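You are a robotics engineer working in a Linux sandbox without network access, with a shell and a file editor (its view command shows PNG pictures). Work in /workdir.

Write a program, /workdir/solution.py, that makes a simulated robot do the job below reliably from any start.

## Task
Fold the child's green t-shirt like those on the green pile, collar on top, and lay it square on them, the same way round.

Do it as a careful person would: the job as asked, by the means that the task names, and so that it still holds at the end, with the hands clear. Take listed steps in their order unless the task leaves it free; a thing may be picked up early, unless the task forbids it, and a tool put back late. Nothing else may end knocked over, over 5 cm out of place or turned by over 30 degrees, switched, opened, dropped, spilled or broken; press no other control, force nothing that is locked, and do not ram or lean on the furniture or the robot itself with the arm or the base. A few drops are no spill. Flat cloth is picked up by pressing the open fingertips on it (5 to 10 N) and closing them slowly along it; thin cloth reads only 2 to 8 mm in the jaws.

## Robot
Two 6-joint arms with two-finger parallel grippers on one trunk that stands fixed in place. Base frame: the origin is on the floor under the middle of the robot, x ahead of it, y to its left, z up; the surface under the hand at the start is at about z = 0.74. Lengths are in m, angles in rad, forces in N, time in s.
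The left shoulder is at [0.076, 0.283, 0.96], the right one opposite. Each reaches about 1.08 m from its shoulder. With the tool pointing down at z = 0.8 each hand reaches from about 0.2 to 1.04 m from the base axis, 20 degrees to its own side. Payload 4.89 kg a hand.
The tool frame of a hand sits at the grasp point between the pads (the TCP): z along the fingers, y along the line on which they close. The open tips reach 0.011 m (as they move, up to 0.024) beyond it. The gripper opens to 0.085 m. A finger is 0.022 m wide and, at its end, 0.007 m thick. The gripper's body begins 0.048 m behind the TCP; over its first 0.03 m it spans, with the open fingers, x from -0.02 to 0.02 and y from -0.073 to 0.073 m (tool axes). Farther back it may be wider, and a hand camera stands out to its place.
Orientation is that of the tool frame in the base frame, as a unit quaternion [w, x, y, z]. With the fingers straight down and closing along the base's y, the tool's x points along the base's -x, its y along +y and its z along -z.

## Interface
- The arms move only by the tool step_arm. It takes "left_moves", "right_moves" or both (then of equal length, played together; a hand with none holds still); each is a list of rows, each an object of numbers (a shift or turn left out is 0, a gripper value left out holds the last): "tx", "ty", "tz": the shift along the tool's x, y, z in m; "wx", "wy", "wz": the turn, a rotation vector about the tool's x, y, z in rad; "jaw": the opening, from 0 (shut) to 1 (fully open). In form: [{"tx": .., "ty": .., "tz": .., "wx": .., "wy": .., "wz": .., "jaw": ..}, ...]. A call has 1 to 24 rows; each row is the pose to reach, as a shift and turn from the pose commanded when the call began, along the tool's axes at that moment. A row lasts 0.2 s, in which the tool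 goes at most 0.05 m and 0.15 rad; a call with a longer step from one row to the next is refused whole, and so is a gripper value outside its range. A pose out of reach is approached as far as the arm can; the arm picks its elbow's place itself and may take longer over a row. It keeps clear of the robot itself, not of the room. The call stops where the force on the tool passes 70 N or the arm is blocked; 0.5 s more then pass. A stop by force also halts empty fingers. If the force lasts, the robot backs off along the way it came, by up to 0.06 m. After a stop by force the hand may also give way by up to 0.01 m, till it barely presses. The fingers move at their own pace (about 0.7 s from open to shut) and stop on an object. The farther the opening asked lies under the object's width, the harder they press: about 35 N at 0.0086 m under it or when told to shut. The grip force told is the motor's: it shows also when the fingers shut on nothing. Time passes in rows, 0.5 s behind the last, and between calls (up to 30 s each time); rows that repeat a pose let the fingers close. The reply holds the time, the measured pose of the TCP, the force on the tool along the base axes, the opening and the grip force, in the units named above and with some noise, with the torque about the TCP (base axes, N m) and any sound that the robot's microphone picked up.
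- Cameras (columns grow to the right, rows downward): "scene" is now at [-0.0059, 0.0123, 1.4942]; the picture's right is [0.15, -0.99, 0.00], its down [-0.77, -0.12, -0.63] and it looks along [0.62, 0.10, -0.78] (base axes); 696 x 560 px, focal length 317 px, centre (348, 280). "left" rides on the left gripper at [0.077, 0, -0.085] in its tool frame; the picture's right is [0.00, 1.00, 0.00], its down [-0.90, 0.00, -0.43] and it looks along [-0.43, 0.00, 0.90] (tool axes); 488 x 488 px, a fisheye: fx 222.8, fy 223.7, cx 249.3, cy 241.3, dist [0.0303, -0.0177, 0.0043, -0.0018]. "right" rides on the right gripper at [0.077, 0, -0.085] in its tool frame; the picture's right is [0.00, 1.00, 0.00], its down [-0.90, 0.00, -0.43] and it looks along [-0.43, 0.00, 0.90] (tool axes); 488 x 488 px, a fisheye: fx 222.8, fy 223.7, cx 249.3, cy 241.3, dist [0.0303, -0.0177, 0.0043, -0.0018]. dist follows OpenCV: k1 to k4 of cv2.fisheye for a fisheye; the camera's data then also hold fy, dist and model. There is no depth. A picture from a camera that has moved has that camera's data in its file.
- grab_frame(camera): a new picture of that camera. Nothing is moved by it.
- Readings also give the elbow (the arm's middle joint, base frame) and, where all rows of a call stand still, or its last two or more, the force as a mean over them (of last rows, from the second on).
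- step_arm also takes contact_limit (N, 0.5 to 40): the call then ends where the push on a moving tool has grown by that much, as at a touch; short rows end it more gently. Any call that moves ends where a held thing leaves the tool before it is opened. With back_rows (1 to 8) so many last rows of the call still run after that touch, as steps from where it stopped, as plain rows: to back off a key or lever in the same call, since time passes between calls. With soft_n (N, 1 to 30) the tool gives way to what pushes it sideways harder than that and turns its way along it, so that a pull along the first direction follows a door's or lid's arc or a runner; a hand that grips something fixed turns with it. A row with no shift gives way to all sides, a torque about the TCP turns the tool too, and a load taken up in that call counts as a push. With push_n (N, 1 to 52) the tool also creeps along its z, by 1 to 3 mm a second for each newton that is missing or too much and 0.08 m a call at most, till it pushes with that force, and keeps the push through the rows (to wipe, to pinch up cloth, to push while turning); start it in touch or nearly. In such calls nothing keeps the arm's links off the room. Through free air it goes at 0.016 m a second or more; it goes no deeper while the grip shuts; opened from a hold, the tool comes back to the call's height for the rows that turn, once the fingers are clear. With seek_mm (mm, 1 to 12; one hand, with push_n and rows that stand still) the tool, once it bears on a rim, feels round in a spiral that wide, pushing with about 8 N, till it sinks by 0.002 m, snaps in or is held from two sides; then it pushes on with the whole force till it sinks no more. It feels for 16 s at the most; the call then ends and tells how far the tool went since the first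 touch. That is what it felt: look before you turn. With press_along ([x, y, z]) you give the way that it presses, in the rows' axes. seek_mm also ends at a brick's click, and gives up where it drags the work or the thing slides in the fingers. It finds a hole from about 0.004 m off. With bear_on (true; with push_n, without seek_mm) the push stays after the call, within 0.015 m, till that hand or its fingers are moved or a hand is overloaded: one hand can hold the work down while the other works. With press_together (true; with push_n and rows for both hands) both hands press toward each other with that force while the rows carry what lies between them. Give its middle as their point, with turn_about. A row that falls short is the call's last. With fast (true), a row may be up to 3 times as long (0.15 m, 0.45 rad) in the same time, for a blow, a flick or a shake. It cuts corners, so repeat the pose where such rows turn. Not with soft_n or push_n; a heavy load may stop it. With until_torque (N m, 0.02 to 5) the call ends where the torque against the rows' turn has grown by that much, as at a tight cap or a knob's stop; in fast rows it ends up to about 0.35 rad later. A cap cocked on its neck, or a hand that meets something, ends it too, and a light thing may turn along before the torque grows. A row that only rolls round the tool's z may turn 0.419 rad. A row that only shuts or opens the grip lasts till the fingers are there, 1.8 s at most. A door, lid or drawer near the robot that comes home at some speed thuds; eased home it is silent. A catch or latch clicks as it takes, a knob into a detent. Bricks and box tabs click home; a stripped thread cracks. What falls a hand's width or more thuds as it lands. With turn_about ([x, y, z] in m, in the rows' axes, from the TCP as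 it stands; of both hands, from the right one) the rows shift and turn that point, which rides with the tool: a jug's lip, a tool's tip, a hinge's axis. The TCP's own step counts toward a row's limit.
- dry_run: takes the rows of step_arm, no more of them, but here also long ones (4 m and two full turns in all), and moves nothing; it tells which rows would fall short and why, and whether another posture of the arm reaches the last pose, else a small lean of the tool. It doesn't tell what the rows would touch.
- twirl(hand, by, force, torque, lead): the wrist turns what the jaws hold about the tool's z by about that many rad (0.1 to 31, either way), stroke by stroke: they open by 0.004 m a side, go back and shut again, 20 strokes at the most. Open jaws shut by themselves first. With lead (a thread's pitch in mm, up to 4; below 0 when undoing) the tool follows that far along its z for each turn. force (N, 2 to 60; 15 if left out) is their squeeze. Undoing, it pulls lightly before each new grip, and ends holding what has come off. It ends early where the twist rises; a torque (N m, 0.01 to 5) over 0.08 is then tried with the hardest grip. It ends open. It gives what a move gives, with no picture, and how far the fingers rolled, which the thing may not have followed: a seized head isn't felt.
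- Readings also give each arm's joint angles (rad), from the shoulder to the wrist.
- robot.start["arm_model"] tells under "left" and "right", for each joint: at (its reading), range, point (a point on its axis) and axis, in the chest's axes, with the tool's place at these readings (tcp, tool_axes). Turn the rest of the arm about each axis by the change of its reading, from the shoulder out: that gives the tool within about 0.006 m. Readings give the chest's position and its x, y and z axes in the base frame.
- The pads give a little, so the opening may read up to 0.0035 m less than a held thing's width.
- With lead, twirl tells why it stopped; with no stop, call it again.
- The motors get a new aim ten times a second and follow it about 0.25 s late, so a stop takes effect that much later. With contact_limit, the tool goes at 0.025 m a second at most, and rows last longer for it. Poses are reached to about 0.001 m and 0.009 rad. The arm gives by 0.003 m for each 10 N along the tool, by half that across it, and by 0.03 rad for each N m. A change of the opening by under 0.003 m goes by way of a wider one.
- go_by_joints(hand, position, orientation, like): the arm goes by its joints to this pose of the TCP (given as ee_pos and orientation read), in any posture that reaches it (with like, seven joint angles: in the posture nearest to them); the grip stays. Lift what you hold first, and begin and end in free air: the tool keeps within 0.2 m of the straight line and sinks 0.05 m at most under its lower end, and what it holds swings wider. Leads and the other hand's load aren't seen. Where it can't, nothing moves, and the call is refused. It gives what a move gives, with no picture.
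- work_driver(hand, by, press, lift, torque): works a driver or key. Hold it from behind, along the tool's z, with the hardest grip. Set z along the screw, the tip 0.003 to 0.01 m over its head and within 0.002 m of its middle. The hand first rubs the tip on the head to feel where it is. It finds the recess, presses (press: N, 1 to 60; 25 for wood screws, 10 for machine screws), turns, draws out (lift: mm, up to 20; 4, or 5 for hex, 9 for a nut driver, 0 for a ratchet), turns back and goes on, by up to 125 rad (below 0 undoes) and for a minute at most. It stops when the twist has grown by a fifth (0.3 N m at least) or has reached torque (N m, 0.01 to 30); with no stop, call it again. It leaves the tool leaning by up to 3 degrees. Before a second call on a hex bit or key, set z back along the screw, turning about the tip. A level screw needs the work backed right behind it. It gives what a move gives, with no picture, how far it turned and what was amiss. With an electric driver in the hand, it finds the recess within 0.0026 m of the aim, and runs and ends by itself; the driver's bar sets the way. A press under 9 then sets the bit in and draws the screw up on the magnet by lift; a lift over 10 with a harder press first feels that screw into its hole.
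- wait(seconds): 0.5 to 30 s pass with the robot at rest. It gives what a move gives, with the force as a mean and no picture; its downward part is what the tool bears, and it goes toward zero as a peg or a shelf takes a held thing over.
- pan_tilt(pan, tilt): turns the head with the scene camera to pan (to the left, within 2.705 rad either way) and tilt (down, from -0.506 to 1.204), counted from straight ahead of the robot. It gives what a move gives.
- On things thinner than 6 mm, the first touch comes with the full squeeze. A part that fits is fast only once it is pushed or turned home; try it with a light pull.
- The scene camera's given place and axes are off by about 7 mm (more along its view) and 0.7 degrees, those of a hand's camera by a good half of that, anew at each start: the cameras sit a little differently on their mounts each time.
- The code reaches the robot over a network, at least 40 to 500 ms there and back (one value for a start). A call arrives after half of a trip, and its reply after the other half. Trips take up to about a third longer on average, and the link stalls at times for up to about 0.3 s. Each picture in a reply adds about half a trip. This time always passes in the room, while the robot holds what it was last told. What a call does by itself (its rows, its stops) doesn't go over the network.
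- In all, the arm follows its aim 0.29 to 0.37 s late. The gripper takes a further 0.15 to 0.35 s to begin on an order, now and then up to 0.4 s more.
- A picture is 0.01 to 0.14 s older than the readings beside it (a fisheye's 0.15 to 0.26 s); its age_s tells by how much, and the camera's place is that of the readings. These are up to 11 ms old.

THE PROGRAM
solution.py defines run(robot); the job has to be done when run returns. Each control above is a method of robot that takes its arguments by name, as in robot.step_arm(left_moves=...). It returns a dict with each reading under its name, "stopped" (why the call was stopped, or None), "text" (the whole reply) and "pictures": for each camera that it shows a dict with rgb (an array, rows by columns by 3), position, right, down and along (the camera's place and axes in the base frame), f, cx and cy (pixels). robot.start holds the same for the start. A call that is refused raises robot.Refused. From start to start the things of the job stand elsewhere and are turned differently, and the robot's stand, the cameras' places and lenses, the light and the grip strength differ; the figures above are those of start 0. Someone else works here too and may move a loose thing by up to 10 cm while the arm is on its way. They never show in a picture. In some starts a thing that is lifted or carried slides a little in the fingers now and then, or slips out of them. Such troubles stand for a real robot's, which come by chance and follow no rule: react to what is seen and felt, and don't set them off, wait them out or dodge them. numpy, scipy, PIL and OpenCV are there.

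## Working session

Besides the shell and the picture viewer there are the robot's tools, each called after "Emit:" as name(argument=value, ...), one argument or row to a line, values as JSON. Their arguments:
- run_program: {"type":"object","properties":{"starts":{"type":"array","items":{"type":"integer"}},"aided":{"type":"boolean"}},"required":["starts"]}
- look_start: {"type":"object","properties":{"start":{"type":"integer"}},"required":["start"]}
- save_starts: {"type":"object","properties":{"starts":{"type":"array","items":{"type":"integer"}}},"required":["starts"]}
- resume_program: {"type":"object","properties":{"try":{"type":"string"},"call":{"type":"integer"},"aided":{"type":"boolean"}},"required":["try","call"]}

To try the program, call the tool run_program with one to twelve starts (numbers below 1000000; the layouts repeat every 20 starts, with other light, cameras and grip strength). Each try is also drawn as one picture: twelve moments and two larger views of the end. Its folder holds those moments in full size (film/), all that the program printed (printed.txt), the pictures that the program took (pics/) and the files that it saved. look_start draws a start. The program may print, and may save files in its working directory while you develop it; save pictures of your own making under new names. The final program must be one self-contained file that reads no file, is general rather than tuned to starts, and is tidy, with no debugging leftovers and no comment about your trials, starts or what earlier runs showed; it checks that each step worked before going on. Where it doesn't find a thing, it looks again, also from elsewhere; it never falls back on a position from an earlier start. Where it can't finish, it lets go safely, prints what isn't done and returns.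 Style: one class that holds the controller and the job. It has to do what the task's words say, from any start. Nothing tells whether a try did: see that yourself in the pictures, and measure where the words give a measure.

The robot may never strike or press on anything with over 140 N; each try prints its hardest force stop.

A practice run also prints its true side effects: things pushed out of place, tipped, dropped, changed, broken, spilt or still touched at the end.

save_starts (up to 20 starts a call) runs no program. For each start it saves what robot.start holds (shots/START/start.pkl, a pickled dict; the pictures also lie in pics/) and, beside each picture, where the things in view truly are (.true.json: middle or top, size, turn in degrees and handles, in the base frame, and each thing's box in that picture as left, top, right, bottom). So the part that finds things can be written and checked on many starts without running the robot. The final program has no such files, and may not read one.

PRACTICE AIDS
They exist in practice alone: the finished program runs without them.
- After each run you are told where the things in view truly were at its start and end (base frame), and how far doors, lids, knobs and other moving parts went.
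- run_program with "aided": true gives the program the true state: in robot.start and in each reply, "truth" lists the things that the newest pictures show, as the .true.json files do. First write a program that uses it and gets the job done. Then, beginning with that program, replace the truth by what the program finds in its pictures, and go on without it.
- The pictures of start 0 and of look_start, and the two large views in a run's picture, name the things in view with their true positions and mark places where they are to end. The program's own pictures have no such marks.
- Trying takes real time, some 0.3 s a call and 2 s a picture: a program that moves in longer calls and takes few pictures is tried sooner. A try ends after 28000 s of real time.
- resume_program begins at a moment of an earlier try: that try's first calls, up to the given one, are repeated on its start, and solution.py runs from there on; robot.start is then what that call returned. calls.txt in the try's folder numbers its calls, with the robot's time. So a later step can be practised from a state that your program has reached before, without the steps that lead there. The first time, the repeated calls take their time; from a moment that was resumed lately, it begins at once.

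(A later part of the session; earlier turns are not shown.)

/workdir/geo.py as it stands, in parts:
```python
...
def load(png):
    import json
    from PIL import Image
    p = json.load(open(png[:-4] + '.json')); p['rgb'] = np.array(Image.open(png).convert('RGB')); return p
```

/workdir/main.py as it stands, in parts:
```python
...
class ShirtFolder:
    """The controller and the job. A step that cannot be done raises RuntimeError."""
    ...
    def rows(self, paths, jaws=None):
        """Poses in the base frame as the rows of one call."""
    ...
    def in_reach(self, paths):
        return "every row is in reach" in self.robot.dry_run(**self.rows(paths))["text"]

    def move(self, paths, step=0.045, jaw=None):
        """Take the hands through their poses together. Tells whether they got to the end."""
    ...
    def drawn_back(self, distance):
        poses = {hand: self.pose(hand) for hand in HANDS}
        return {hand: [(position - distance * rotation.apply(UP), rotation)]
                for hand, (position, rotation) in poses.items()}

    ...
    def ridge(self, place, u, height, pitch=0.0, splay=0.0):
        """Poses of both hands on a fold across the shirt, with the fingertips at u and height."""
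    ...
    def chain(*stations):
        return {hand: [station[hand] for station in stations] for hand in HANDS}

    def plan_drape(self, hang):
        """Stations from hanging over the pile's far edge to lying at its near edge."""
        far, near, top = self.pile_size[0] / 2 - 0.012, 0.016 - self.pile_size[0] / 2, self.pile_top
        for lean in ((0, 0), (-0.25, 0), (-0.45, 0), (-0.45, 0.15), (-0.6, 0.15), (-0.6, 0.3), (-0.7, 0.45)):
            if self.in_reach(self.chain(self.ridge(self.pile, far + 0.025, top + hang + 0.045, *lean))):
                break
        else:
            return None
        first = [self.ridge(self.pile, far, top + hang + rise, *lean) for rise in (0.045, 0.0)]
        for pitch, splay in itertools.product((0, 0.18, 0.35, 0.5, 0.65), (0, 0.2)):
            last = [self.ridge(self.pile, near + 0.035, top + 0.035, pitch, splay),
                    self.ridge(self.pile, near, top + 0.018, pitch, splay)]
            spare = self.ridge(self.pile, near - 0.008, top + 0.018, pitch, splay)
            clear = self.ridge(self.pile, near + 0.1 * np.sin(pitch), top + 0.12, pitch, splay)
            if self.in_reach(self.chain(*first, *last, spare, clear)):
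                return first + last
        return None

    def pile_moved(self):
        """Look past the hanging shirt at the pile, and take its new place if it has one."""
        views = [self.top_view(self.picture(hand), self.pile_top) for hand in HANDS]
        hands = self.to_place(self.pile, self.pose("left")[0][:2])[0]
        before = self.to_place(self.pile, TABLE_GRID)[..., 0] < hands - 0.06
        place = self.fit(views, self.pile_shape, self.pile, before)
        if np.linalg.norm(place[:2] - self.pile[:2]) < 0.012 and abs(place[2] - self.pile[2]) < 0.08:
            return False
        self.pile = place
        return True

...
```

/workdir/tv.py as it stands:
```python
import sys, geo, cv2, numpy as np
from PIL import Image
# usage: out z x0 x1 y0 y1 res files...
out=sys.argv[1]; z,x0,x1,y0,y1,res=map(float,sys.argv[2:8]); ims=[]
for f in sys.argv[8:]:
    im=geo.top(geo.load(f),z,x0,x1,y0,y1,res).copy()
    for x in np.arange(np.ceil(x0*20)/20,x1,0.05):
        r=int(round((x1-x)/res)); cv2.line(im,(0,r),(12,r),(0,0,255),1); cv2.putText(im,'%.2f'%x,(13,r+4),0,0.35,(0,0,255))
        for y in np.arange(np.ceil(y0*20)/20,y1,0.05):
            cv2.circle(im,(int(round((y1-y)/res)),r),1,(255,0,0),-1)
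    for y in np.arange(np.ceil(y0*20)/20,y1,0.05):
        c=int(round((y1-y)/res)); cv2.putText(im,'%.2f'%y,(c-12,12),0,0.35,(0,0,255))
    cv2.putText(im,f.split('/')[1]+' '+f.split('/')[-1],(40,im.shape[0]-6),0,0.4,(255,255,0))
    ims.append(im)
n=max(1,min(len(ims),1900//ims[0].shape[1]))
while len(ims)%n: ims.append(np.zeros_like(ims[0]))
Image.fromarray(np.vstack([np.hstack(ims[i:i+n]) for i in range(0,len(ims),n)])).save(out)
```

View /tmp/a.png

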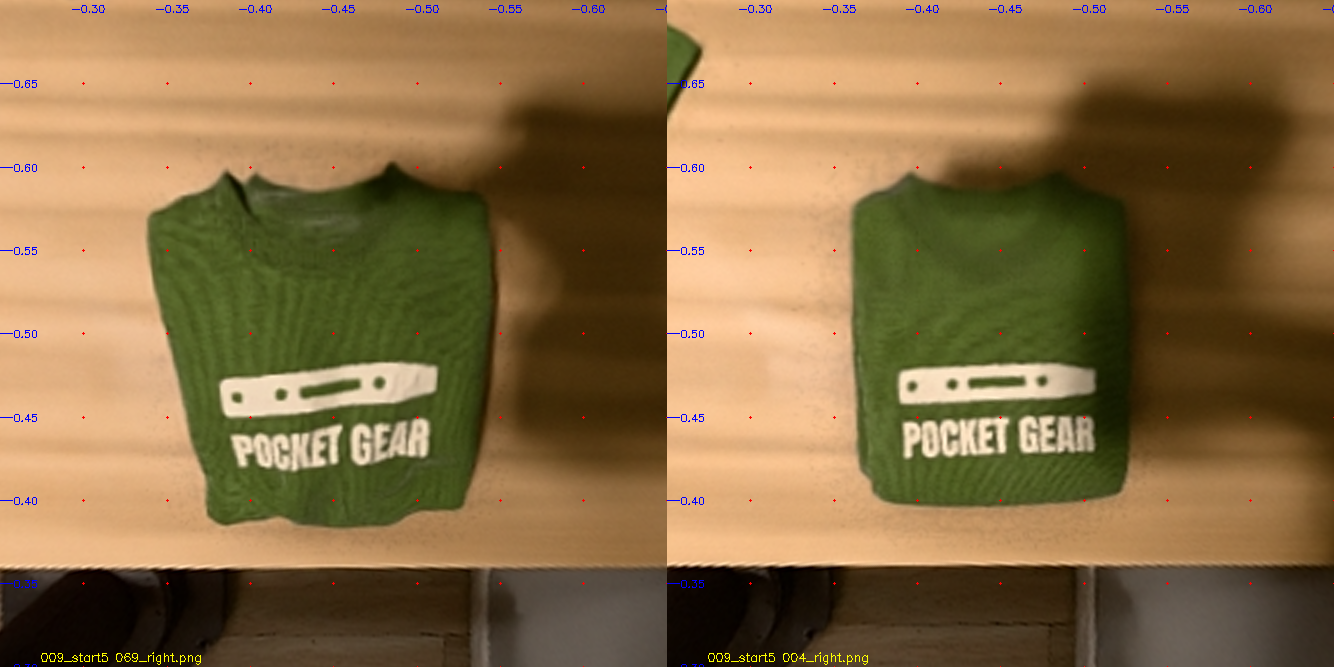

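View /workdir/runs/009_start5/film.png

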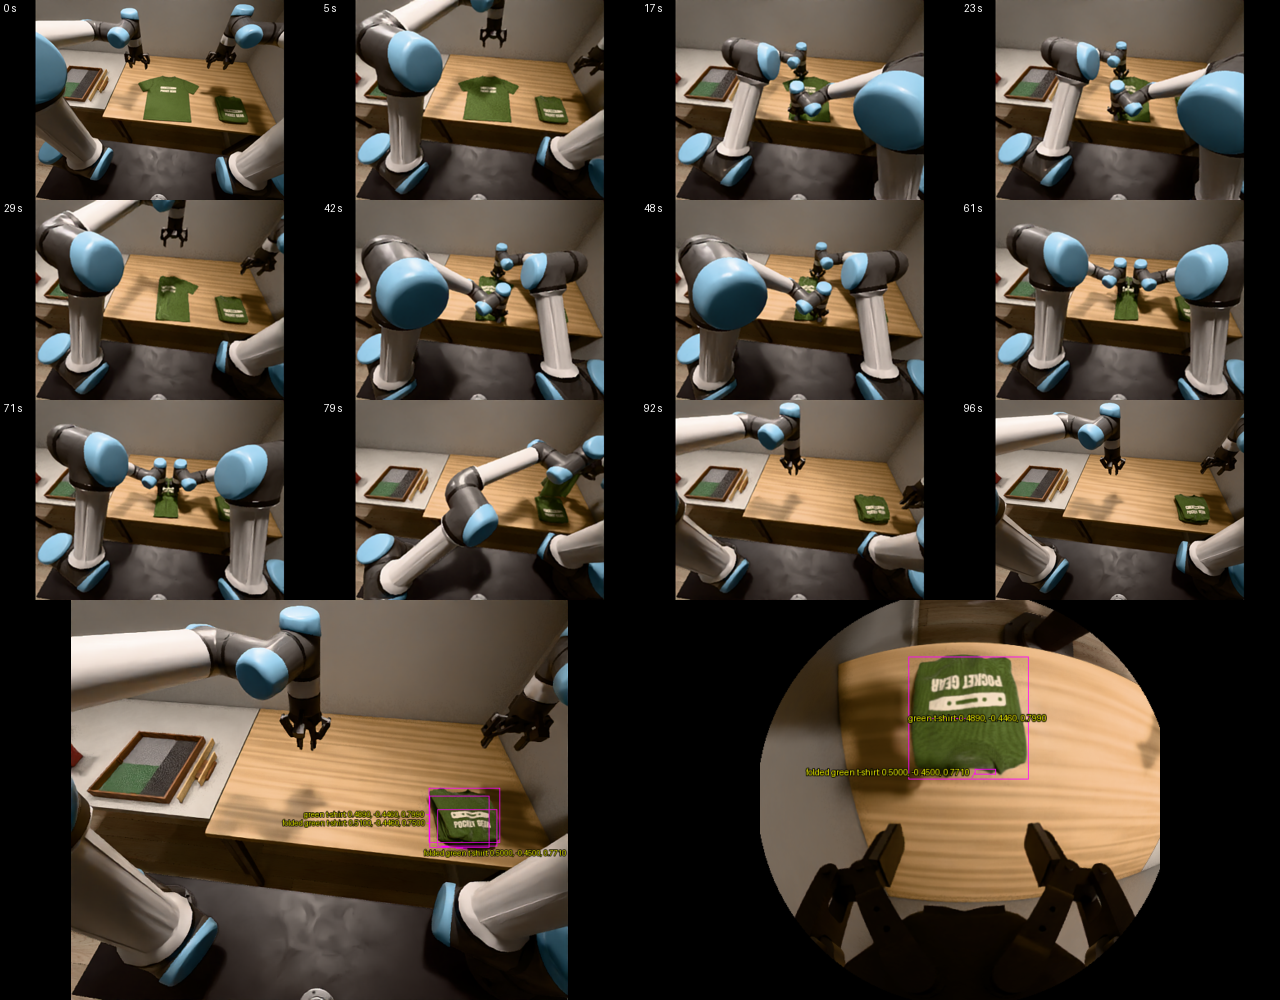

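```bash
cd /workdir && python3 tv.py /tmp/a.png 0.75 0.3 0.9 -0.3 0.3 0.001 runs/009_start5/pics/{003,024,041}_left.png runs/009_start12/pics/{003,024,041}_left.png; cat runs/009_start12/printed.txt | cut -c1-230 | sed -n '1,200p' | grep -v "fit" | tail -50
```

```text
   #33 pic right
<< survey -> True shirt [0.2325 0.0074 0.039 ] {1, -1} pile [ 0.352 -0.444  0.   ] [0.211 0.176] 0.7803872765117352
>> stack []
   #34 step t=68.9 real=287  | l [0.447 0.073 0.77 ] Fz0.3 w0.0424 g0 | r [ 0.452 -0.042  0.772] Fz-0.5 w0.0432 g0 
   #35 step t=71.7 real=309  | l [0.447 0.073 0.766] Fz5.4 w0.0426 g0 | r [ 0.452 -0.042  0.766] Fz8.8 w0.0426 g3 
   #36 pic left
      truth green t-shirt [0.459, 0.016, 0.748] [[0.23, 0.021, 0.742], [0.236, -0.02, 0.742], [0.57, 0.021, 0.756], [0.565, 0.075, 0.741]] [0.653, 0.021, 0.742] 0.77
   #37 pic right
<< shirt_still_there -> True
   #38 step t=82.3 real=428  | l [0.448 0.073 0.769] Fz8.1 w0.0088 g12 | r [ 0.454 -0.041  0.768] Fz6.7 w0.0084 g11 
<< pinch -> True
   #39 step t=85.6 real=461  | l [0.448 0.074 1.048] Fz0.2 w0.0079 g10 | r [ 0.451 -0.041  1.05 ] Fz0.4 w0.0075 g9 
   #40 dry left hand would fall short: row 1 (row 1: joint 3 at its end (1 is at the shoulder); short by 0.049 m and 0.0 
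   #41 dry left hand would fall short: row 1 (row 1: joint 3 at its end (1 is at the shoulder); short by 0.01 m and 0.0 r
   #42 dry every row is in reach
   #43 dry left hand would fall short: row 3, 4, 5 (row 3: the arm would meet the other arm; short by 0.089 m and 0.175 r / right hand would fall short: row 4, 5 (row 4: the arm would meet the robot's body; short by 0.028 m and 0.
   #44 dry left hand would fall short: row 3, 4 (row 3: the arm would meet the other arm; short by 0.016 m and 0.035 rad; / right hand would fall short: row 3, 4 (row 3: the arm would meet the other arm; short by 0.009 m and 0.017
   #45 dry every row is in reach
   #46 step t=93.1 real=512  | l [ 0.434 -0.384  1.048] Fz-0.8 w0.0076 g9 | r [ 0.434 -0.503  1.049] Fz0.4 w0.0075 g9 
   #47 pic left
      truth green t-shirt [0.45, -0.445, 0.942] [[0.446, -0.399, 0.815], [0.451, -0.494, 0.827], [0.458, -0.433, 0.908], [0.434, -0.453, 0.887]] [0.483, -0.448, 0.842] 1.047
   #48 pic right
      truth green t-shirt [0.45, -0.445, 0.942] [[0.446, -0.4, 0.815], [0.45, -0.494, 0.827], [0.458, -0.433, 0.908], [0.433, -0.453, 0.887]] [0.483, -0.448, 0.842] 1.047
<< pile_moved -> False
   #49 step t=99.8 real=575  | l [ 0.27  -0.387  0.823] Fz1.9 w0.0072 g8 | r [ 0.267 -0.502  0.82 ] Fz1.1 w0.0075 g9 ['left hand out of reach, approached as far as the arm can: row 17 (row 17: the arm would meet the other arm; sho
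   #50 step t=102.0 real=593  | l [ 0.271 -0.388  0.826] Fz0.3 w0.0251 g0 | r [ 0.268 -0.501  0.822] Fz0.0 w0.0256 g0 
   #51 step t=103.3 real=602  | l [ 0.271 -0.387  0.829] Fz0.1 w0.0251 g0 | r [ 0.273 -0.5    0.847] Fz0.2 w0.0256 g0 ['left hand out of reach, approached as far as the arm can: row 1 (row 1: the arm would meet the other arm; shor
<< stack -> True shirt [0.2325 0.0074 0.039 ] {1, -1} pile [ 0.352 -0.444  0.   ] [0.211 0.176] 0.7803872765117352
   #52 step t=104.7 real=611  | l [ 0.271 -0.386  0.83 ] Fz0.3 w0.0251 g0 | r [ 0.273 -0.5    0.85 ] Fz-0.7 w0.0256 g0 ['left hand out of reach, approached as far as the arm can: row 1 (row 1: the arm would meet the other arm; sho
   #53 dry right hand would fall short: row 1 (row 1: the arm would meet the other arm; short by 0.243 m and 1.536 rad; a
   #54 dry right hand would fall short: row 1 (row 1: the arm would meet the other arm; short by 0.214 m and 1.588 rad; n
   #55 dry right hand would fall short: row 1 (row 1: the arm would meet the other arm; short by 0.194 m and 1.676 rad; n
   #56 dry right hand would fall short: row 1 (row 1: the arm would meet the other arm; short by 0.28 m and 1.571 rad; an
Traceback (most recent call last):
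  File "solution.py", line 600, in run
    _run(_Spy(robot))
    ~~~~^^^^^^^^^^^^^
  File "solution.py", line 557, in run
    ShirtFolder(robot).run()
    ~~~~~~~~~~~~~~~~~~~~~~^^
  File "solution.py", line 552, in run
    self.look_over({"right": (self.pile[:2], 0.38)})
    ~~~~~~~~~~~~~~^^^^^^^^^^^^^^^^^^^^^^^^^^^^^^^^^^
  File "solution.py", line 255, in look_over
    raise RuntimeError("no pose was found from which to look")
RuntimeError: no pose was found from which to look
```

View /tmp/a.png

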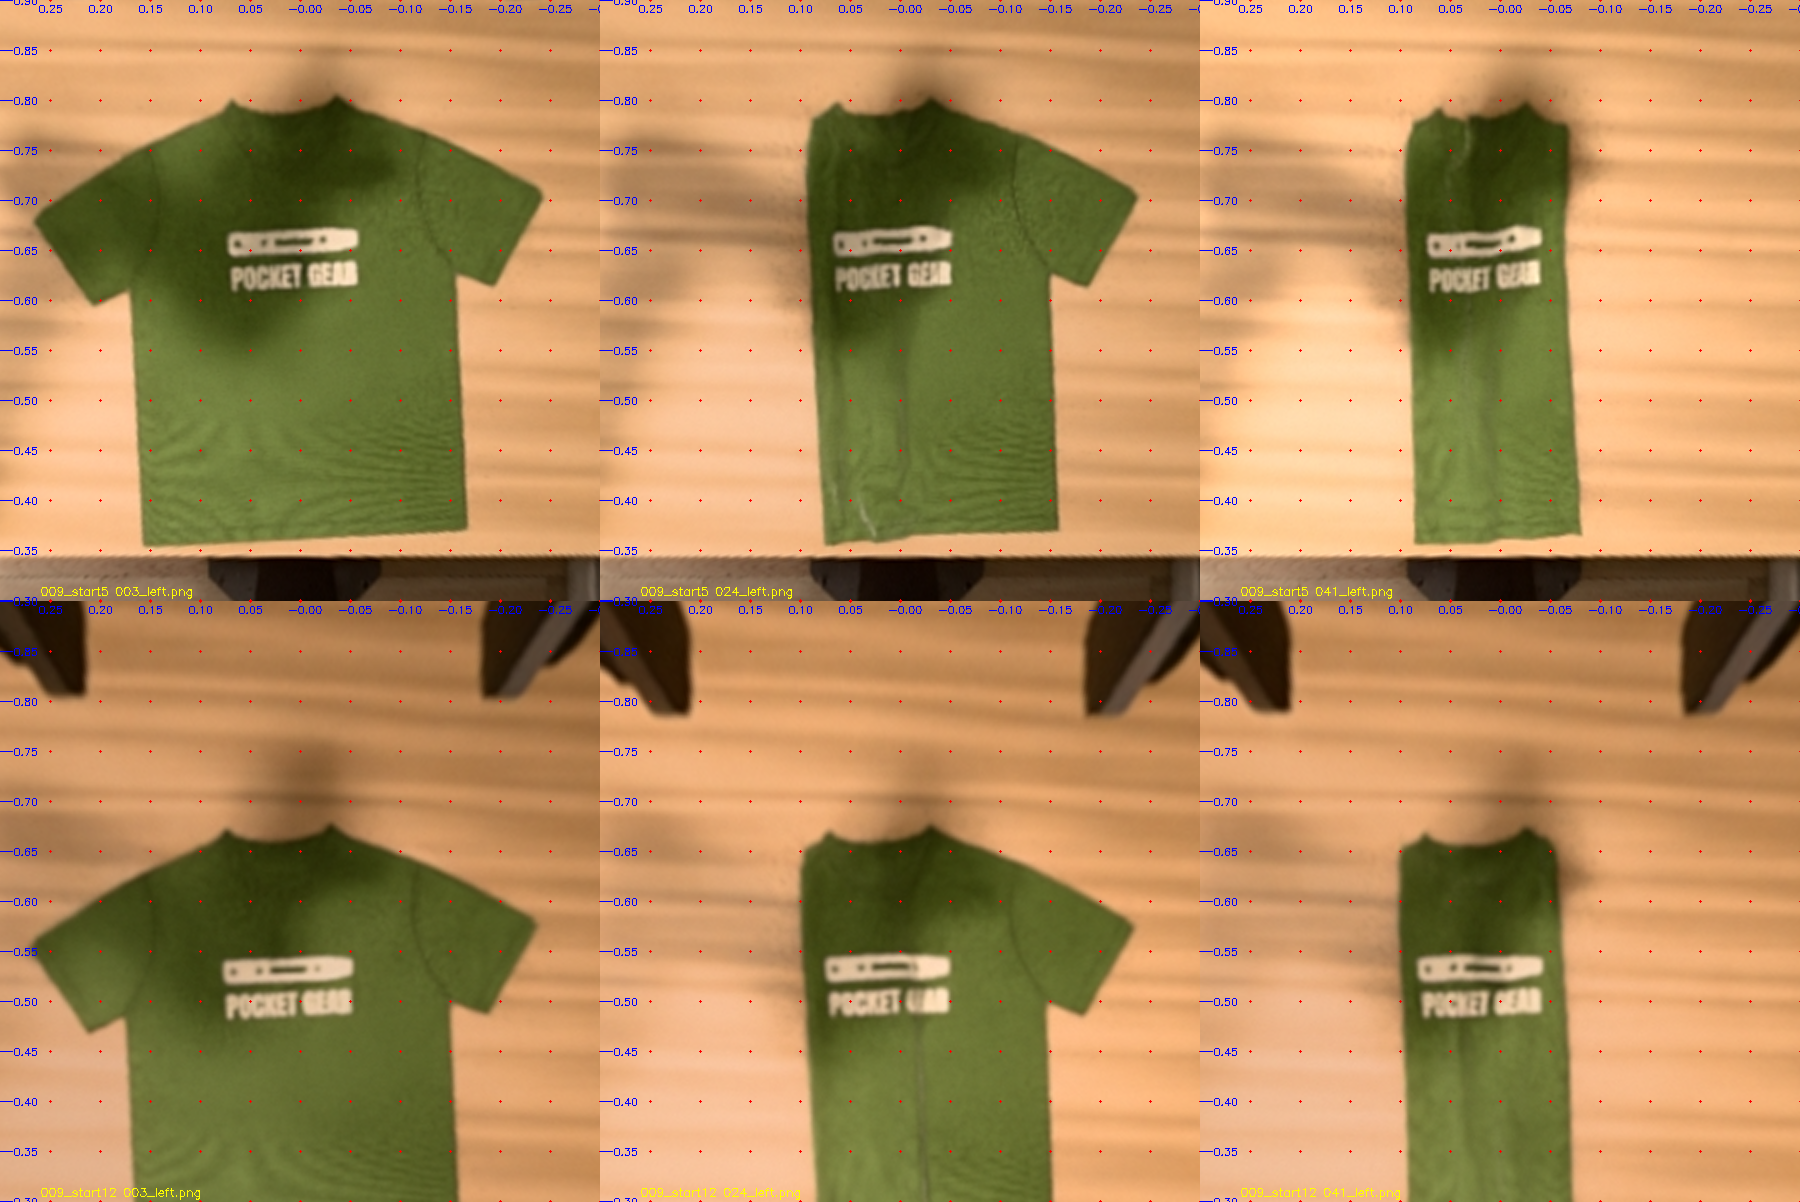

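```bash
cd /workdir && ls -l --time-style=full-iso runs/009_start5/{solution.py,printed.txt} runs/009_start12/{solution.py,printed.txt} runs/009_start5/pics/{003_left,069_right}.png runs/009_start12/pics/{003_left,061_right}.png; tail -8 runs/009_start5/calls.txt | cut -c1-200; tail -12 runs/009_start12/calls.txt | cut -c1-200; python3 - <<'E'
import pickle
s=pickle.load(open('shots/12/start.pkl','rb'))
import pprint; pprint.pprint(s['arm_model']); print([k for k in s])
E
sed -n '/#4[3-9] /p;/#5[0-3] /p' runs/009_start12/printed.txt | cut -c1-600
```

```text
-rw-r--r-- 1 agent agent 267295 1970-01-01 00:00:00.000000000 +0000 runs/009_start12/pics/003_left.png
-rw-r--r-- 1 agent agent 254523 1970-01-01 00:00:00.000000000 +0000 runs/009_start12/pics/061_right.png
-rw-r--r-- 1 agent agent   8910 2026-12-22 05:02:29.644201188 +0000 runs/009_start12/printed.txt
-rw-r--r-- 1 agent agent  30672 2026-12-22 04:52:04.784644197 +0000 runs/009_start12/solution.py
-rw-r--r-- 1 agent agent 282476 1970-01-01 00:00:00.000000000 +0000 runs/009_start5/pics/003_left.png
-rw-r--r-- 1 agent agent 281151 1970-01-01 00:00:00.000000000 +0000 runs/009_start5/pics/069_right.png
-rw-r--r-- 1 agent agent   7217 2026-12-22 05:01:54.850989119 +0000 runs/009_start5/printed.txt
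-rw-r--r-- 1 agent agent  30672 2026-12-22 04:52:04.800868706 +0000 runs/009_start5/solution.py
48 80.0 s grab_frame
49 84.8 s step_arm
50 86.7 s step_arm
51 88.6 s step_arm
52 92.1 s step_arm
53 92.2 s dry_run
54 95.9 s step_arm
55 96.1 s grab_frame
45 88.5 s dry_run
46 93.1 s step_arm
47 93.6 s grab_frame
48 94.4 s grab_frame
49 99.8 s step_arm
50 102.0 s step_arm
51 103.3 s step_arm
52 104.7 s step_arm
53 105.2 s dry_run
54 105.7 s dry_run
55 106.2 s dry_run
56 106.7 s dry_run
{'left': {'at': [0.21415, 0.30281, 0.0, 1.48336, 1.78617, 1.57045, 0.21415],
          'axis': [[0.0, 0.0, -1.0],
                   [0.2125, 0.9772, 0.0],
                   [0.0, 0.0, 0.0],
                   [0.2125, 0.9772, 0.0],
                   [-0.2125, -0.9772, 0.0],
                   [0.9772, -0.2125, 0.0],
                   [0.0001, 0.0003, 1.0]],
          'point': [[0.06, 0.42, 0.0],
                    [0.0307, 0.2851, 0.0],
                    [0.0307, 0.2851, 0.0],
                    [0.1824, 0.3862, 0.4057],
                    [0.5566, 0.3048, 0.3219],
                    [0.5296, 0.1807, 0.3219],
                    [0.6273, 0.1595, 0.2219]],
          'range': [[-2.96706, 2.96706],
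                    [-1.65806, 1.95477],
                    [0.0, 0.0],
                    [0.03491, 2.86234],
                    [-1.15192, 4.76475],
                    [-2.96706, 2.96706],
                    [-3.05433, 3.05433]],
          'slides': [False, False, False, False, False, False, False],
          'tcp': [0.6273, 0.1594, 0.0799],
          'tool_axes': [[-1.0, 0.0, 0.0001],
                        [0.0, 1.0, -0.0003],
                        [-0.0001, -0.0003, -1.0]]},
 'right': {'at': [-0.22096, 0.26337, 0.0, 1.58092, 1.84446, 1.5708, -0.22096],
           'axis': [[0.0, 0.0, 1.0],
                    [0.2192, 0.9757, 0.0],
                    [0.0, 0.0, 0.0],
                    [0.2192, 0.9757, 0.0],
                    [-0.2192, -0.9757, 0.0],
                    [-0.9757, 0.2192, -0.0001],
                    [0.0001, 0.0, -1.0]],
           'point': [[0.06, -0.42, 0.0],
                     [0.0903, -0.2854, 0.0],
                     [0.0903, -0.2854, 0.0],
                     [0.1695, -0.4374, 0.4103],
                     [0.5377, -0.5202, 0.3044],
                     [0.5656, -0.3963, 0.3044],
                     [0.6631, -0.4182, 0.2044]],
           'range': [[-2.96706, 2.96706],
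                     [-1.65806, 1.95477],
                     [0.0, 0.0],
                     [0.03491, 2.86234],
                     [-1.15192, 4.76475],
                     [-2.96706, 2.96706],
                     [-3.05433, 3.05433]],
           'slides': [False, False, False, False, False, False, False],
           'tcp': [0.6632, -0.4182, 0.0624],
           'tool_axes': [[-1.0, 0.0, -0.0001],
                         [0.0, 1.0, 0.0],
                         [0.0001, 0.0, -1.0]]}}
['stopped', 'text', 'time_s', 'left_ee_pos', 'left_orientation', 'left_force', 'left_moment', 'left_width', 'left_grasp_force', 'left_joint angles', 'left_elbow', 'right_ee_pos', 'right_orientation', 'right_force', 'right_moment', 'right_width', 'right_grasp_force', 'right_joint angles', 'right_elbow', 'chest position', 'chest axes', 'head pan, tilt', 'pictures', 'arm_model']
   #43 dry left hand would fall short: row 3, 4, 5 (row 3: the arm would meet the other arm; short by 0.089 m and 0.175 r / right hand would fall short: row 4, 5 (row 4: the arm would meet the robot's body; short by 0.028 m and 0.0 ra
   #44 dry left hand would fall short: row 3, 4 (row 3: the arm would meet the other arm; short by 0.016 m and 0.035 rad; / right hand would fall short: row 3, 4 (row 3: the arm would meet the other arm; short by 0.009 m and 0.017 rad
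   #45 dry every row is in reach
   #46 step t=93.1 real=512  | l [ 0.434 -0.384  1.048] Fz-0.8 w0.0076 g9 | r [ 0.434 -0.503  1.049] Fz0.4 w0.0075 g9 
   #47 pic left
   #48 pic right
   #49 step t=99.8 real=575  | l [ 0.27  -0.387  0.823] Fz1.9 w0.0072 g8 | r [ 0.267 -0.502  0.82 ] Fz1.1 w0.0075 g9 ['left hand out of reach, approached as far as the arm can: row 17 (row 17: the arm would meet the other arm; short by 0.004 m and 0.0 rad)']
   #50 step t=102.0 real=593  | l [ 0.271 -0.388  0.826] Fz0.3 w0.0251 g0 | r [ 0.268 -0.501  0.822] Fz0.0 w0.0256 g0 
   #51 step t=103.3 real=602  | l [ 0.271 -0.387  0.829] Fz0.1 w0.0251 g0 | r [ 0.273 -0.5    0.847] Fz0.2 w0.0256 g0 ['left hand out of reach, approached as far as the arm can: row 1 (row 1: the arm would meet the other arm; short by 0.025 m and 0.0 rad)']
   #52 step t=104.7 real=611  | l [ 0.271 -0.386  0.83 ] Fz0.3 w0.0251 g0 | r [ 0.273 -0.5    0.85 ] Fz-0.7 w0.0256 g0 ['left hand out of reach, approached as far as the arm can: row 1 (row 1: the arm would meet the other arm; short by 0.044 m and 0.122 rad)']
   #53 dry right hand would fall short: row 1 (row 1: the arm would meet the other arm; short by 0.243 m and 1.536 rad; a
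```

```bash
cd /workdir && cp main.py main_v1.py && cat > e7.py <<'E'


def run(robot):
    f = ShirtFolder(robot)
    f.pile_size = np.array([0.215, 0.18])
    f.move(f.chain(f.ridge(np.array([0.45, -0.25, 0.0]), 0, 1.05)))
    import re
    for y in (-0.3, -0.38, -0.45, -0.53):
        for x in (0.2, 0.225, 0.25, 0.275, 0.3):
            out = []
            for splay in (0, 0.25):
                s = ""
                for pitch in (0, 0.18, 0.35, 0.5, 0.65, 0.8):
                    place = np.array([x, y, 0.0])
                    st = [f.ridge(place, 0.1, 0.95, pitch, splay), f.ridge(place, 0, 0.8, pitch, splay)]
                    t = robot.dry_run(**f.rows(f.chain(*st, st[-1])))["text"]
                    a = "." if "every row" in t else "o" if "other arm" in t else "b" if "body" in t else "j"
                    st = [st[0], f.ridge(place, 0.06 * np.tan(pitch), 0.86, pitch, splay)]
                    t = robot.dry_run(**f.rows(f.chain(*st, st[-1])))["text"]
                    b = "." if "every row" in t else "o" if "other arm" in t else "b" if "body" in t else "j"
                    s += a + b + " "
                out.append(s)
            print(y, x, " | ".join(out), flush=True)
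    for y in (-0.3, -0.45, -0.5, -0.55, -0.6):
        for x in (0.5, 0.55, 0.6, 0.65, 0.7):
            out = []
            for splay in (0, 0.15, 0.3, 0.45, 0.6, 0.8):
                s = ""
                for pitch in (0, -0.25, -0.45, -0.6, -0.8, -1.0, -1.2):
                    t = robot.dry_run(**f.rows(f.chain(f.ridge(np.array([x, y, 0.0]), 0, 1.02, pitch, splay))))["text"]
                    s += "." if "every row" in t else "o" if "other arm" in t else "b" if "body" in t else "j"
                out.append(s)
            print(y, x, " | ".join(out), flush=True)
E
cat main.py e7.py > solution.py
```

```text
(no output)
```

Emit:
run_program(
  starts=[5],
  aided=true,
)

```text
start 5: the program ran to its end; ended at 296 s after 1531 calls; force stops 0; side effects: none; picture: runs/010_start5/film.png
truly, at the start (base frame, m): green t-shirt middle [0.587, 0.008, 0.742], its own corners (two of the hem, then the upper outer ends) [[0.347, 0.163, 0.742], [0.364, -0.17, 0.742], [0.714, -0.238, 0.743], [0.689, 0.266, 0.743]], the middle of its top edge [0.79, 0.019, 0.742], 100% lying open; folded green t-shirt middle [0.5, -0.45, 0.771], turned -89.0 degrees; folded green t-shirt middle [0.51, -0.446, 0.75], turned -91.0 degrees; short divider middle [0.62, 0.548, 0.761], turned 0.0 degrees; divider holder middle [0.62, 0.57, 0.747], turned 0.0 degrees
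truly, at the end (base frame, m): green t-shirt middle [0.587, 0.008, 0.742], its own corners (two of the hem, then the upper outer ends) [[0.347, 0.163, 0.742], [0.364, -0.17, 0.742], [0.714, -0.238, 0.743], [0.689, 0.266, 0.743]], the middle of its top edge [0.79, 0.019, 0.742], 100% lying open; folded green t-shirt middle [0.5, -0.45, 0.771], turned -89.0 degrees; folded green t-shirt middle [0.51, -0.446, 0.75], turned -91.0 degrees
b. .. .. .. .. ..  | b. .. .. .. .. .. 
-0.38 0.2 oo o. oo oo o. ..  | oo oo oo oo o. .. 
-0.38 0.225 oo oo oo o. .. ..  | oo oo oo o. .. .. 
-0.38 0.25 oo oo .. .. .. jj  | oo oo .. .. .. .. 
-0.38 0.275 oo .. .. .. .. jj  | oo .. .. .. .. .. 
-0.38 0.3 bo .. .. .. jj jj  | bo .. .. .. .. .. 
-0.45 0.2 oo .o oo oo oj jj  | oo oo oo oo o. .. 
-0.45 0.225 oo oo oo jj jj jj  | oo oo oo o. .. .. 
-0.45 0.25 oo oo jj jj jj jj  | oo oo oo .. .. .. 
-0.45 0.275 oo jj jj jj jj jj  | oo oo .. .. .. jj 
-0.45 0.3 oo jj jj jj jj jj  | oo .. .. .. .. jj 
-0.53 0.2 oo oo oj jj jj jj  | oo oo oo oj jj jj 
-0.53 0.225 oo oo jj jj jj jj  | oo oo o. jj jj jj 
-0.53 0.25 oo jj jj jj jj jj  | oo o. jj jj jj jj 
-0.53 0.275 jo jj jj jj jj jj  | oo oj jj jj jj jj 
-0.53 0.3 jj jj jj jj jj jj  | oo jj jj jj jj jj 
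-0.3 0.5 ......b | ......b | ......b | ......b | ......b | ......b
-0.3 0.55 ....... | ....... | ....... | ....... | ....... | .......
-0.3 0.6 ....... | ....... | ....... | ....... | ....... | .......
-0.3 0.65 j...... | ....... | ....... | ....... | ....... | .......
-0.3 0.7 jj..... | j...... | ....... | ....... | ....... | .......
-0.45 0.5 jj...oo | j....oo | ......o | ......b | ......b | ......b
-0.45 0.55 jjj...o | jj....o | j...... | ....... | ....... | .......
-0.45 0.6 jjjj... | jjj.... | j...... | ....... | ....... | .......
-0.45 0.65 jjjjj.. | jjjj... | jj..... | j...... | ....... | .......
-0.45 0.7 jjjjjjj | jjjjj.. | jjj.... | jj..... | j...... | .......
-0.5 0.5 jjjjjoo | jjj..oo | j....oo | ......o | ....... | .......
-0.5 0.55 jjjjjjo | jjjj..o | jj....o | j...... | ....... | .......
-0.5 0.6 jjjjjjj | jjjjj.. | jjj.... | jj..... | j...... | .......
-0.5 0.65 jjjjjjj | jjjjjjj | jjjj... | jjj.... | jj..... | .......
-0.5 0.7 jjjjjjj | jjjjjjj | jjjjjjj | jjjj... | jjj.... | jj.....
-0.55 0.5 jjjjjoo | jjjjjoo | jjj..oo | j....oo | ......o | .......
-0.55 0.55 jjjjjjo | jjjjjjo | jjjjj.o | jjj...o | j...... | .......
-0.55 0.6 jjjjjjj | jjjjjjj | jjjjjjj | jjjj... | jj..... | j......
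-0.55 0.65 jjjjjjj | jjjjjjj | jjjjjjj | jjjjjjj | jjjj... | jj.....
-0.55 0.7 jjjjjjj | jjjjjjj | jjjjjjj | jjjjjjj | jjjjjjj | jjjjjjj
-0.6 0.5 jjjjjjo | jjjjjoj | jjjjjoj | jjjjjoo | jj...oo | .......
-0.6 0.55 jjjjjjj | jjjjjjo | jjjjjjo | jjjjjjo | jjjj... | jj.....
-0.6 0.6 jjjjjjj | jjjjjjj | jjjjjjj | jjjjjjj | jjjjjjj | jjjj...
-0.6 0.65 jjjjjjj | jjjjjjj | jjjjjjj | jjjjjjj | jjjjjjj | jjjjjjj
-0.6 0.7 jjjjjjj | jjjjjjj | jjjjjjj | jjjjjjj | jjjjjjj | jjjjjjj
```

```bash
cd /workdir && head -12 runs/010_start5/printed.txt; ls runs/009_start12/film
```

```text
-0.3 0.2 oo o. oo .. .. ..  | oo bo .. .. .. .. 
-0.3 0.225 oo oo .. .. .. ..  | bo b. .. .. .. .. 
-0.3 0.25 bo .. .. .. .. ..  | bb .. .. .. .. .. 
-0.3 0.275 b. .. .. .. .. ..  | b. .. .. .. .. .. 
-0.3 0.3 b. .. .. .. .. ..  | b. .. .. .. .. .. 
-0.38 0.2 oo o. oo oo o. ..  | oo oo oo oo o. .. 
-0.38 0.225 oo oo oo o. .. ..  | oo oo oo o. .. .. 
-0.38 0.25 oo oo .. .. .. jj  | oo oo .. .. .. .. 
-0.38 0.275 oo .. .. .. .. jj  | oo .. .. .. .. .. 
-0.38 0.3 bo .. .. .. jj jj  | bo .. .. .. .. .. 
-0.45 0.2 oo .o oo oo oj jj  | oo oo oo oo o. .. 
-0.45 0.225 oo oo oo jj jj jj  | oo oo oo o. .. .. 
00_0s.png
01_7s.png
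02_20s.png
03_27s.png
04_42s.png
05_48s.png
06_61s.png
07_69s.png
08_88s.png
09_93s.png
10_105s.png
11_107s.png
```

View /workdir/runs/009_start12/film.png

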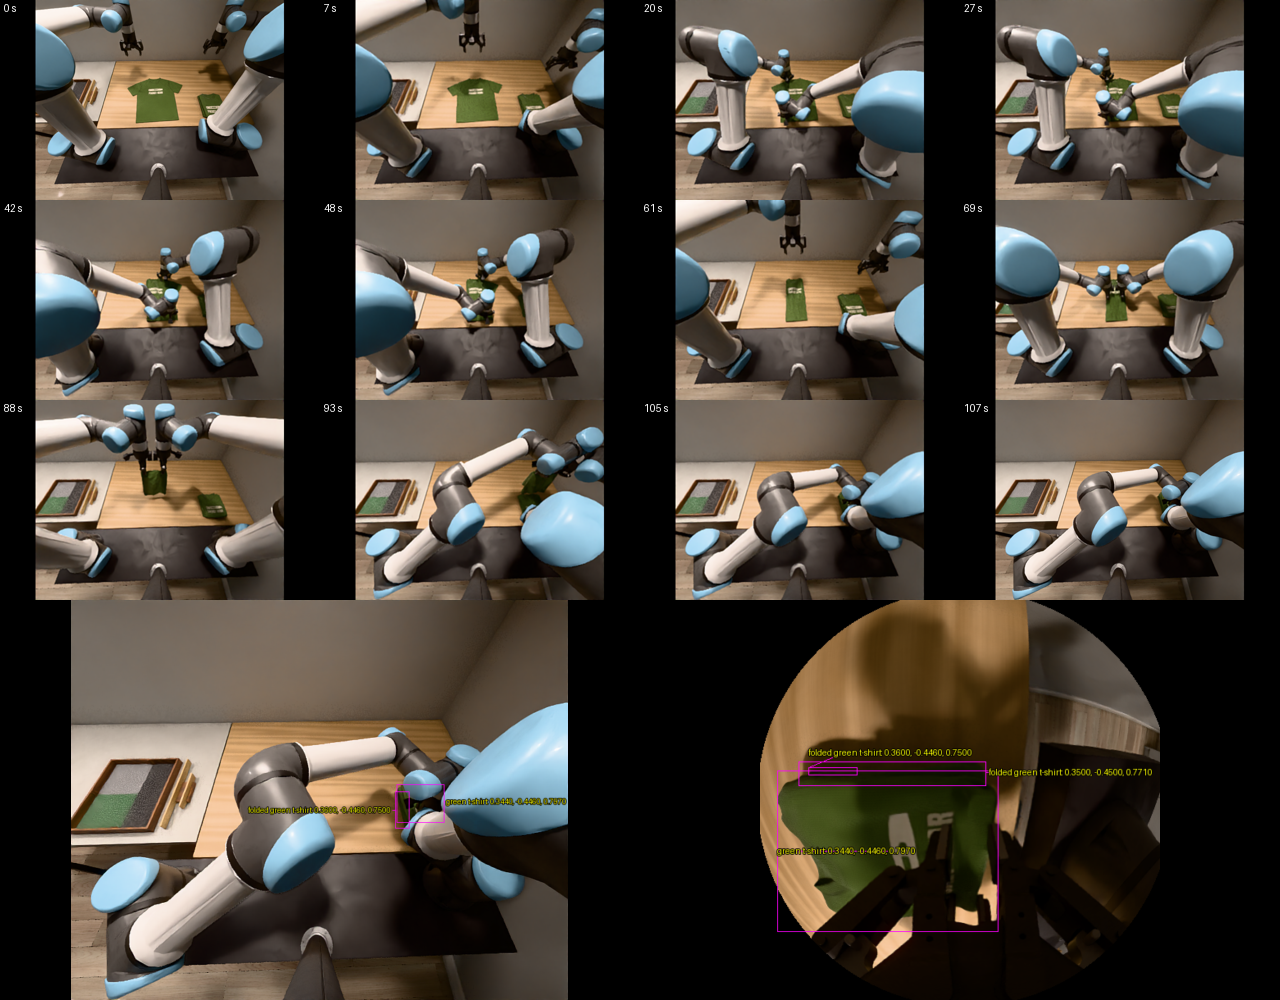

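```bash
cd /workdir && python3 - <<'E'
s=open('main.py').read()
a=s.index("    def plan_drape(self, hang):"); b=s.index("    def pile_moved(self):")
s=s[:a]+'''    def plan_drape(self, hang):
        """Stations from hanging over the pile's far edge to lying at its near edge, or None.

        The hands lean as little as lets them go a little beyond both ends and rise again.
        """
        far, near = self.pile_size[0] / 2 - 0.012, 0.016 - self.pile_size[0] / 2
        way = [(far, hang + 0.045), *np.linspace((far, hang), (near + 0.035, 0.035), 4), (near, 0.018)]
        aside = self.pile - (0, 0.008, 0)

        def stations(place, points, pitches, splay):
            return [self.ridge(place, u, self.pile_top + rise, pitch, splay)
                    for (u, rise), pitch in zip(points, pitches)]

        def feasible(points, pitches, splay):
            return self.in_reach(self.chain(*stations(aside, points, pitches, splay)))

        for splay in (0.0, 0.15, 0.3, 0.45, 0.6, 0.8):
            first = next((pitch for pitch in (0.0, -0.25, -0.45, -0.6, -0.8)
                          if feasible([(far + 0.015, hang + 0.045)], [pitch], splay)), None)
            for last in () if first is None else (0.0, 0.18, -0.25, 0.35, -0.45, 0.5, 0.65, 0.8):
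                pitches = [first, *np.linspace(first, last, 4), last]
                beyond = [(near - 0.02, 0.018), (near - 0.02 + 0.1 * np.sin(last), 0.018 + 0.1 * np.cos(last))]
                if feasible(way + beyond, pitches + [last] * 2, splay):
                    return stations(self.pile, way, pitches, splay)
        return None

'''+s[b:]
open('main.py','w').write(s)
E
cat > e8.py <<'E'


def run(robot):
    f = ShirtFolder(robot)
    f.pile_size = np.array([0.215, 0.18]); f.pile_top = 0.795
    orig = f.ridge; seen = []
    def ridge(place, u, h, pitch=0.0, splay=0.0):
        seen.append((round(float(pitch), 2), splay)); return orig(place, u, h, pitch, splay)
    f.ridge = ridge
    for y in (-0.3, -0.38, -0.45, -0.5, -0.55):
        for x in (0.31, 0.35, 0.4, 0.45, 0.5, 0.56):
            ok0 = f.move(f.chain(orig(np.array([0.55, 0.0, 0.0]), 0, 1.03)), jaw=0.3)
            f.pile = np.array([x, y, 0.02]); t0 = f.state["time_s"]
            st = f.plan_drape(0.2)
            if st is None:
                print(y, x, "none", ok0, flush=True); continue
            lean = seen[-6], seen[-1]
            a = f.move(f.chain(st[0]), step=0.04); t1 = f.state["time_s"]
            b = f.move(f.chain(*st[1:]), step=0.02); tb = "out of reach" in f.state["text"]
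            c = f.move(f.drawn_back(0.1), step=0.03); tc = "out of reach" in f.state["text"]
            print(y, x, lean, ok0, a, b, tb, c, tc, "%.1f" % (t1 - t0), np.round(f.state["right_elbow"], 2), flush=True)
            if not c: print(f.state["text"][-400:])
E
cat main.py e8.py > solution.py; python3 tv.py /tmp/a.png 0.74 0.1 1.3 -1.2 0.8 0.0025 shots/{12,2,5,17}/pics/000_scene.png;  python3 tv.py /tmp/b.png 0.0 -0.3 1.3 -1.6 0.4 0.0025 shots/{12,2,5,17}/pics/000_scene.png
```

```text
(no output)
```

Emit:
run_program(
  starts=[5],
  aided=true,
)

```text
start 5: the program ran to its end; ended at 467 s after 470 calls; force stops 0; side effects: none; picture: runs/011_start5/film.png
truly, at the start (base frame, m): green t-shirt middle [0.587, 0.008, 0.742], its own corners (two of the hem, then the upper outer ends) [[0.347, 0.163, 0.742], [0.364, -0.17, 0.742], [0.714, -0.238, 0.743], [0.689, 0.266, 0.743]], the middle of its top edge [0.79, 0.019, 0.742], 100% lying open; folded green t-shirt middle [0.5, -0.45, 0.771], turned -89.0 degrees; folded green t-shirt middle [0.51, -0.446, 0.75], turned -91.0 degrees; short divider middle [0.62, 0.548, 0.761], turned 0.0 degrees; divider holder middle [0.62, 0.57, 0.747], turned 0.0 degrees
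truly, at the end (base frame, m): green t-shirt middle [0.587, 0.008, 0.742], its own corners (two of the hem, then the upper outer ends) [[0.347, 0.163, 0.742], [0.364, -0.17, 0.742], [0.714, -0.238, 0.743], [0.689, 0.266, 0.743]], the middle of its top edge [0.79, 0.019, 0.742], 100% lying open; folded green t-shirt middle [0.5, -0.45, 0.771], turned -89.0 degrees; folded green t-shirt middle [0.51, -0.446, 0.75], turned -91.0 degrees
 True False True 3.5 [-0.13 -0.25  1.3 ]
ight_grasp_force: 0.1
right_joint angles: [-0.679, -0.639, 0.0, 2.691, 2.053, 1.573, -2.271]
right_elbow: [-0.1311, -0.2525, 1.2991]
left joints allow a turn about the tool's z of: [0.0, 0.0]
right joints allow a turn about the tool's z of: [5.236, -0.698]
chest position: [0.0, 0.0, 0.9601]
chest axes: [[1.0, 0.0, 0.0001], [0.0, 1.0, -0.0001], [-0.0001, 0.0001, 1.0]]
head pan, tilt: [0.117, 0.941]
-0.38 0.4 ((-0.25, 0.0), (0.18, 0.0)) True True True False True False 3.8 [-0.09 -0.33  1.35]
-0.38 0.45 ((-0.25, 0.0), (0.0, 0.0)) True True True False True False 3.6 [-0.1  -0.32  1.34]
-0.38 0.5 ((-0.45, 0.0), (0.0, 0.0)) True True True False True False 3.9 [-0.04 -0.36  1.37]
-0.38 0.56 ((-0.6, 0.0), (0.0, 0.0)) True True True False True False 4.2 [ 0.02 -0.4   1.38]
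-0.45 0.31 ((0.0, 0.15), (0.8, 0.15)) True True True False True False 7.3 [ 0.09 -0.43  1.39]
-0.45 0.35 ((-0.45, 0.0), (0.5, 0.0)) True True True False True False 5.1 [ 0.01 -0.38  1.38]
-0.45 0.4 ((-0.6, 0.0), (0.35, 0.0)) True True True False True False 5.0 [ 0.   -0.37  1.38]
-0.45 0.45 ((-0.8, 0.0), (0.0, 0.0)) True True True False True False 4.7 [-0.06 -0.3   1.35]
-0.45 0.5 ((-0.6, 0.15), (0.0, 0.15)) True True True False True False 6.2 [-0.02 -0.35  1.37]
-0.45 0.56 ((-0.6, 0.3), (0.0, 0.3)) True True True False True False 6.7 [ 0.03 -0.39  1.39]
-0.5 0.31 ((-0.45, 0.15), (0.5, 0.15)) True True True False True False 6.6 [-0.   -0.35  1.37]
-0.5 0.35 ((-0.6, 0.15), (0.5, 0.15)) True True True False True False 6.7 [ 0.03 -0.38  1.38]
-0.5 0.4 ((-0.8, 0.15), (0.18, 0.15)) True True True False True False 6.0 [-0.02 -0.32  1.36]
-0.5 0.45 ((-0.6, 0.3), (0.0, 0.3)) True True True False True False 6.5 [-0.03 -0.31  1.36]
-0.5 0.5 ((-0.8, 0.3), (0.0, 0.3)) True True True False True False 6.7 [-0.   -0.35  1.37]
-0.5 0.56 ((-0.8, 0.45), (0.0, 0.45)) True True True False True False 7.6 [ 0.05 -0.4   1.38]
-0.55 0.31 ((-0.25, 0.45), (0.65, 0.45)) True True True False True False 9.7 [ 0.07 -0.42  1.38]
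-0.55 0.35 ((-0.6, 0.3), (0.5, 0.3)) True True True False True False 8.1 [ 0.05 -0.4   1.39]
-0.55 0.4 ((-0.8, 0.3), (0.35, 0.3)) True True True False True False 7.4 [ 0.04 -0.4   1.38]
-0.55 0.45 ((-0.8, 0.45), (0.0, 0.45)) True True True False True False 9.1 [-0.   -0.32  1.37]
-0.55 0.5 ((-0.8, 0.6), (0.0, 0.6)) True True True False True False 9.9 [ 0.03 -0.37  1.38]
-0.55 0.56 ((-0.8, 0.8), (0.0, 0.8)) True True True False True False 9.8 [ 0.07 -0.42  1.38]
```

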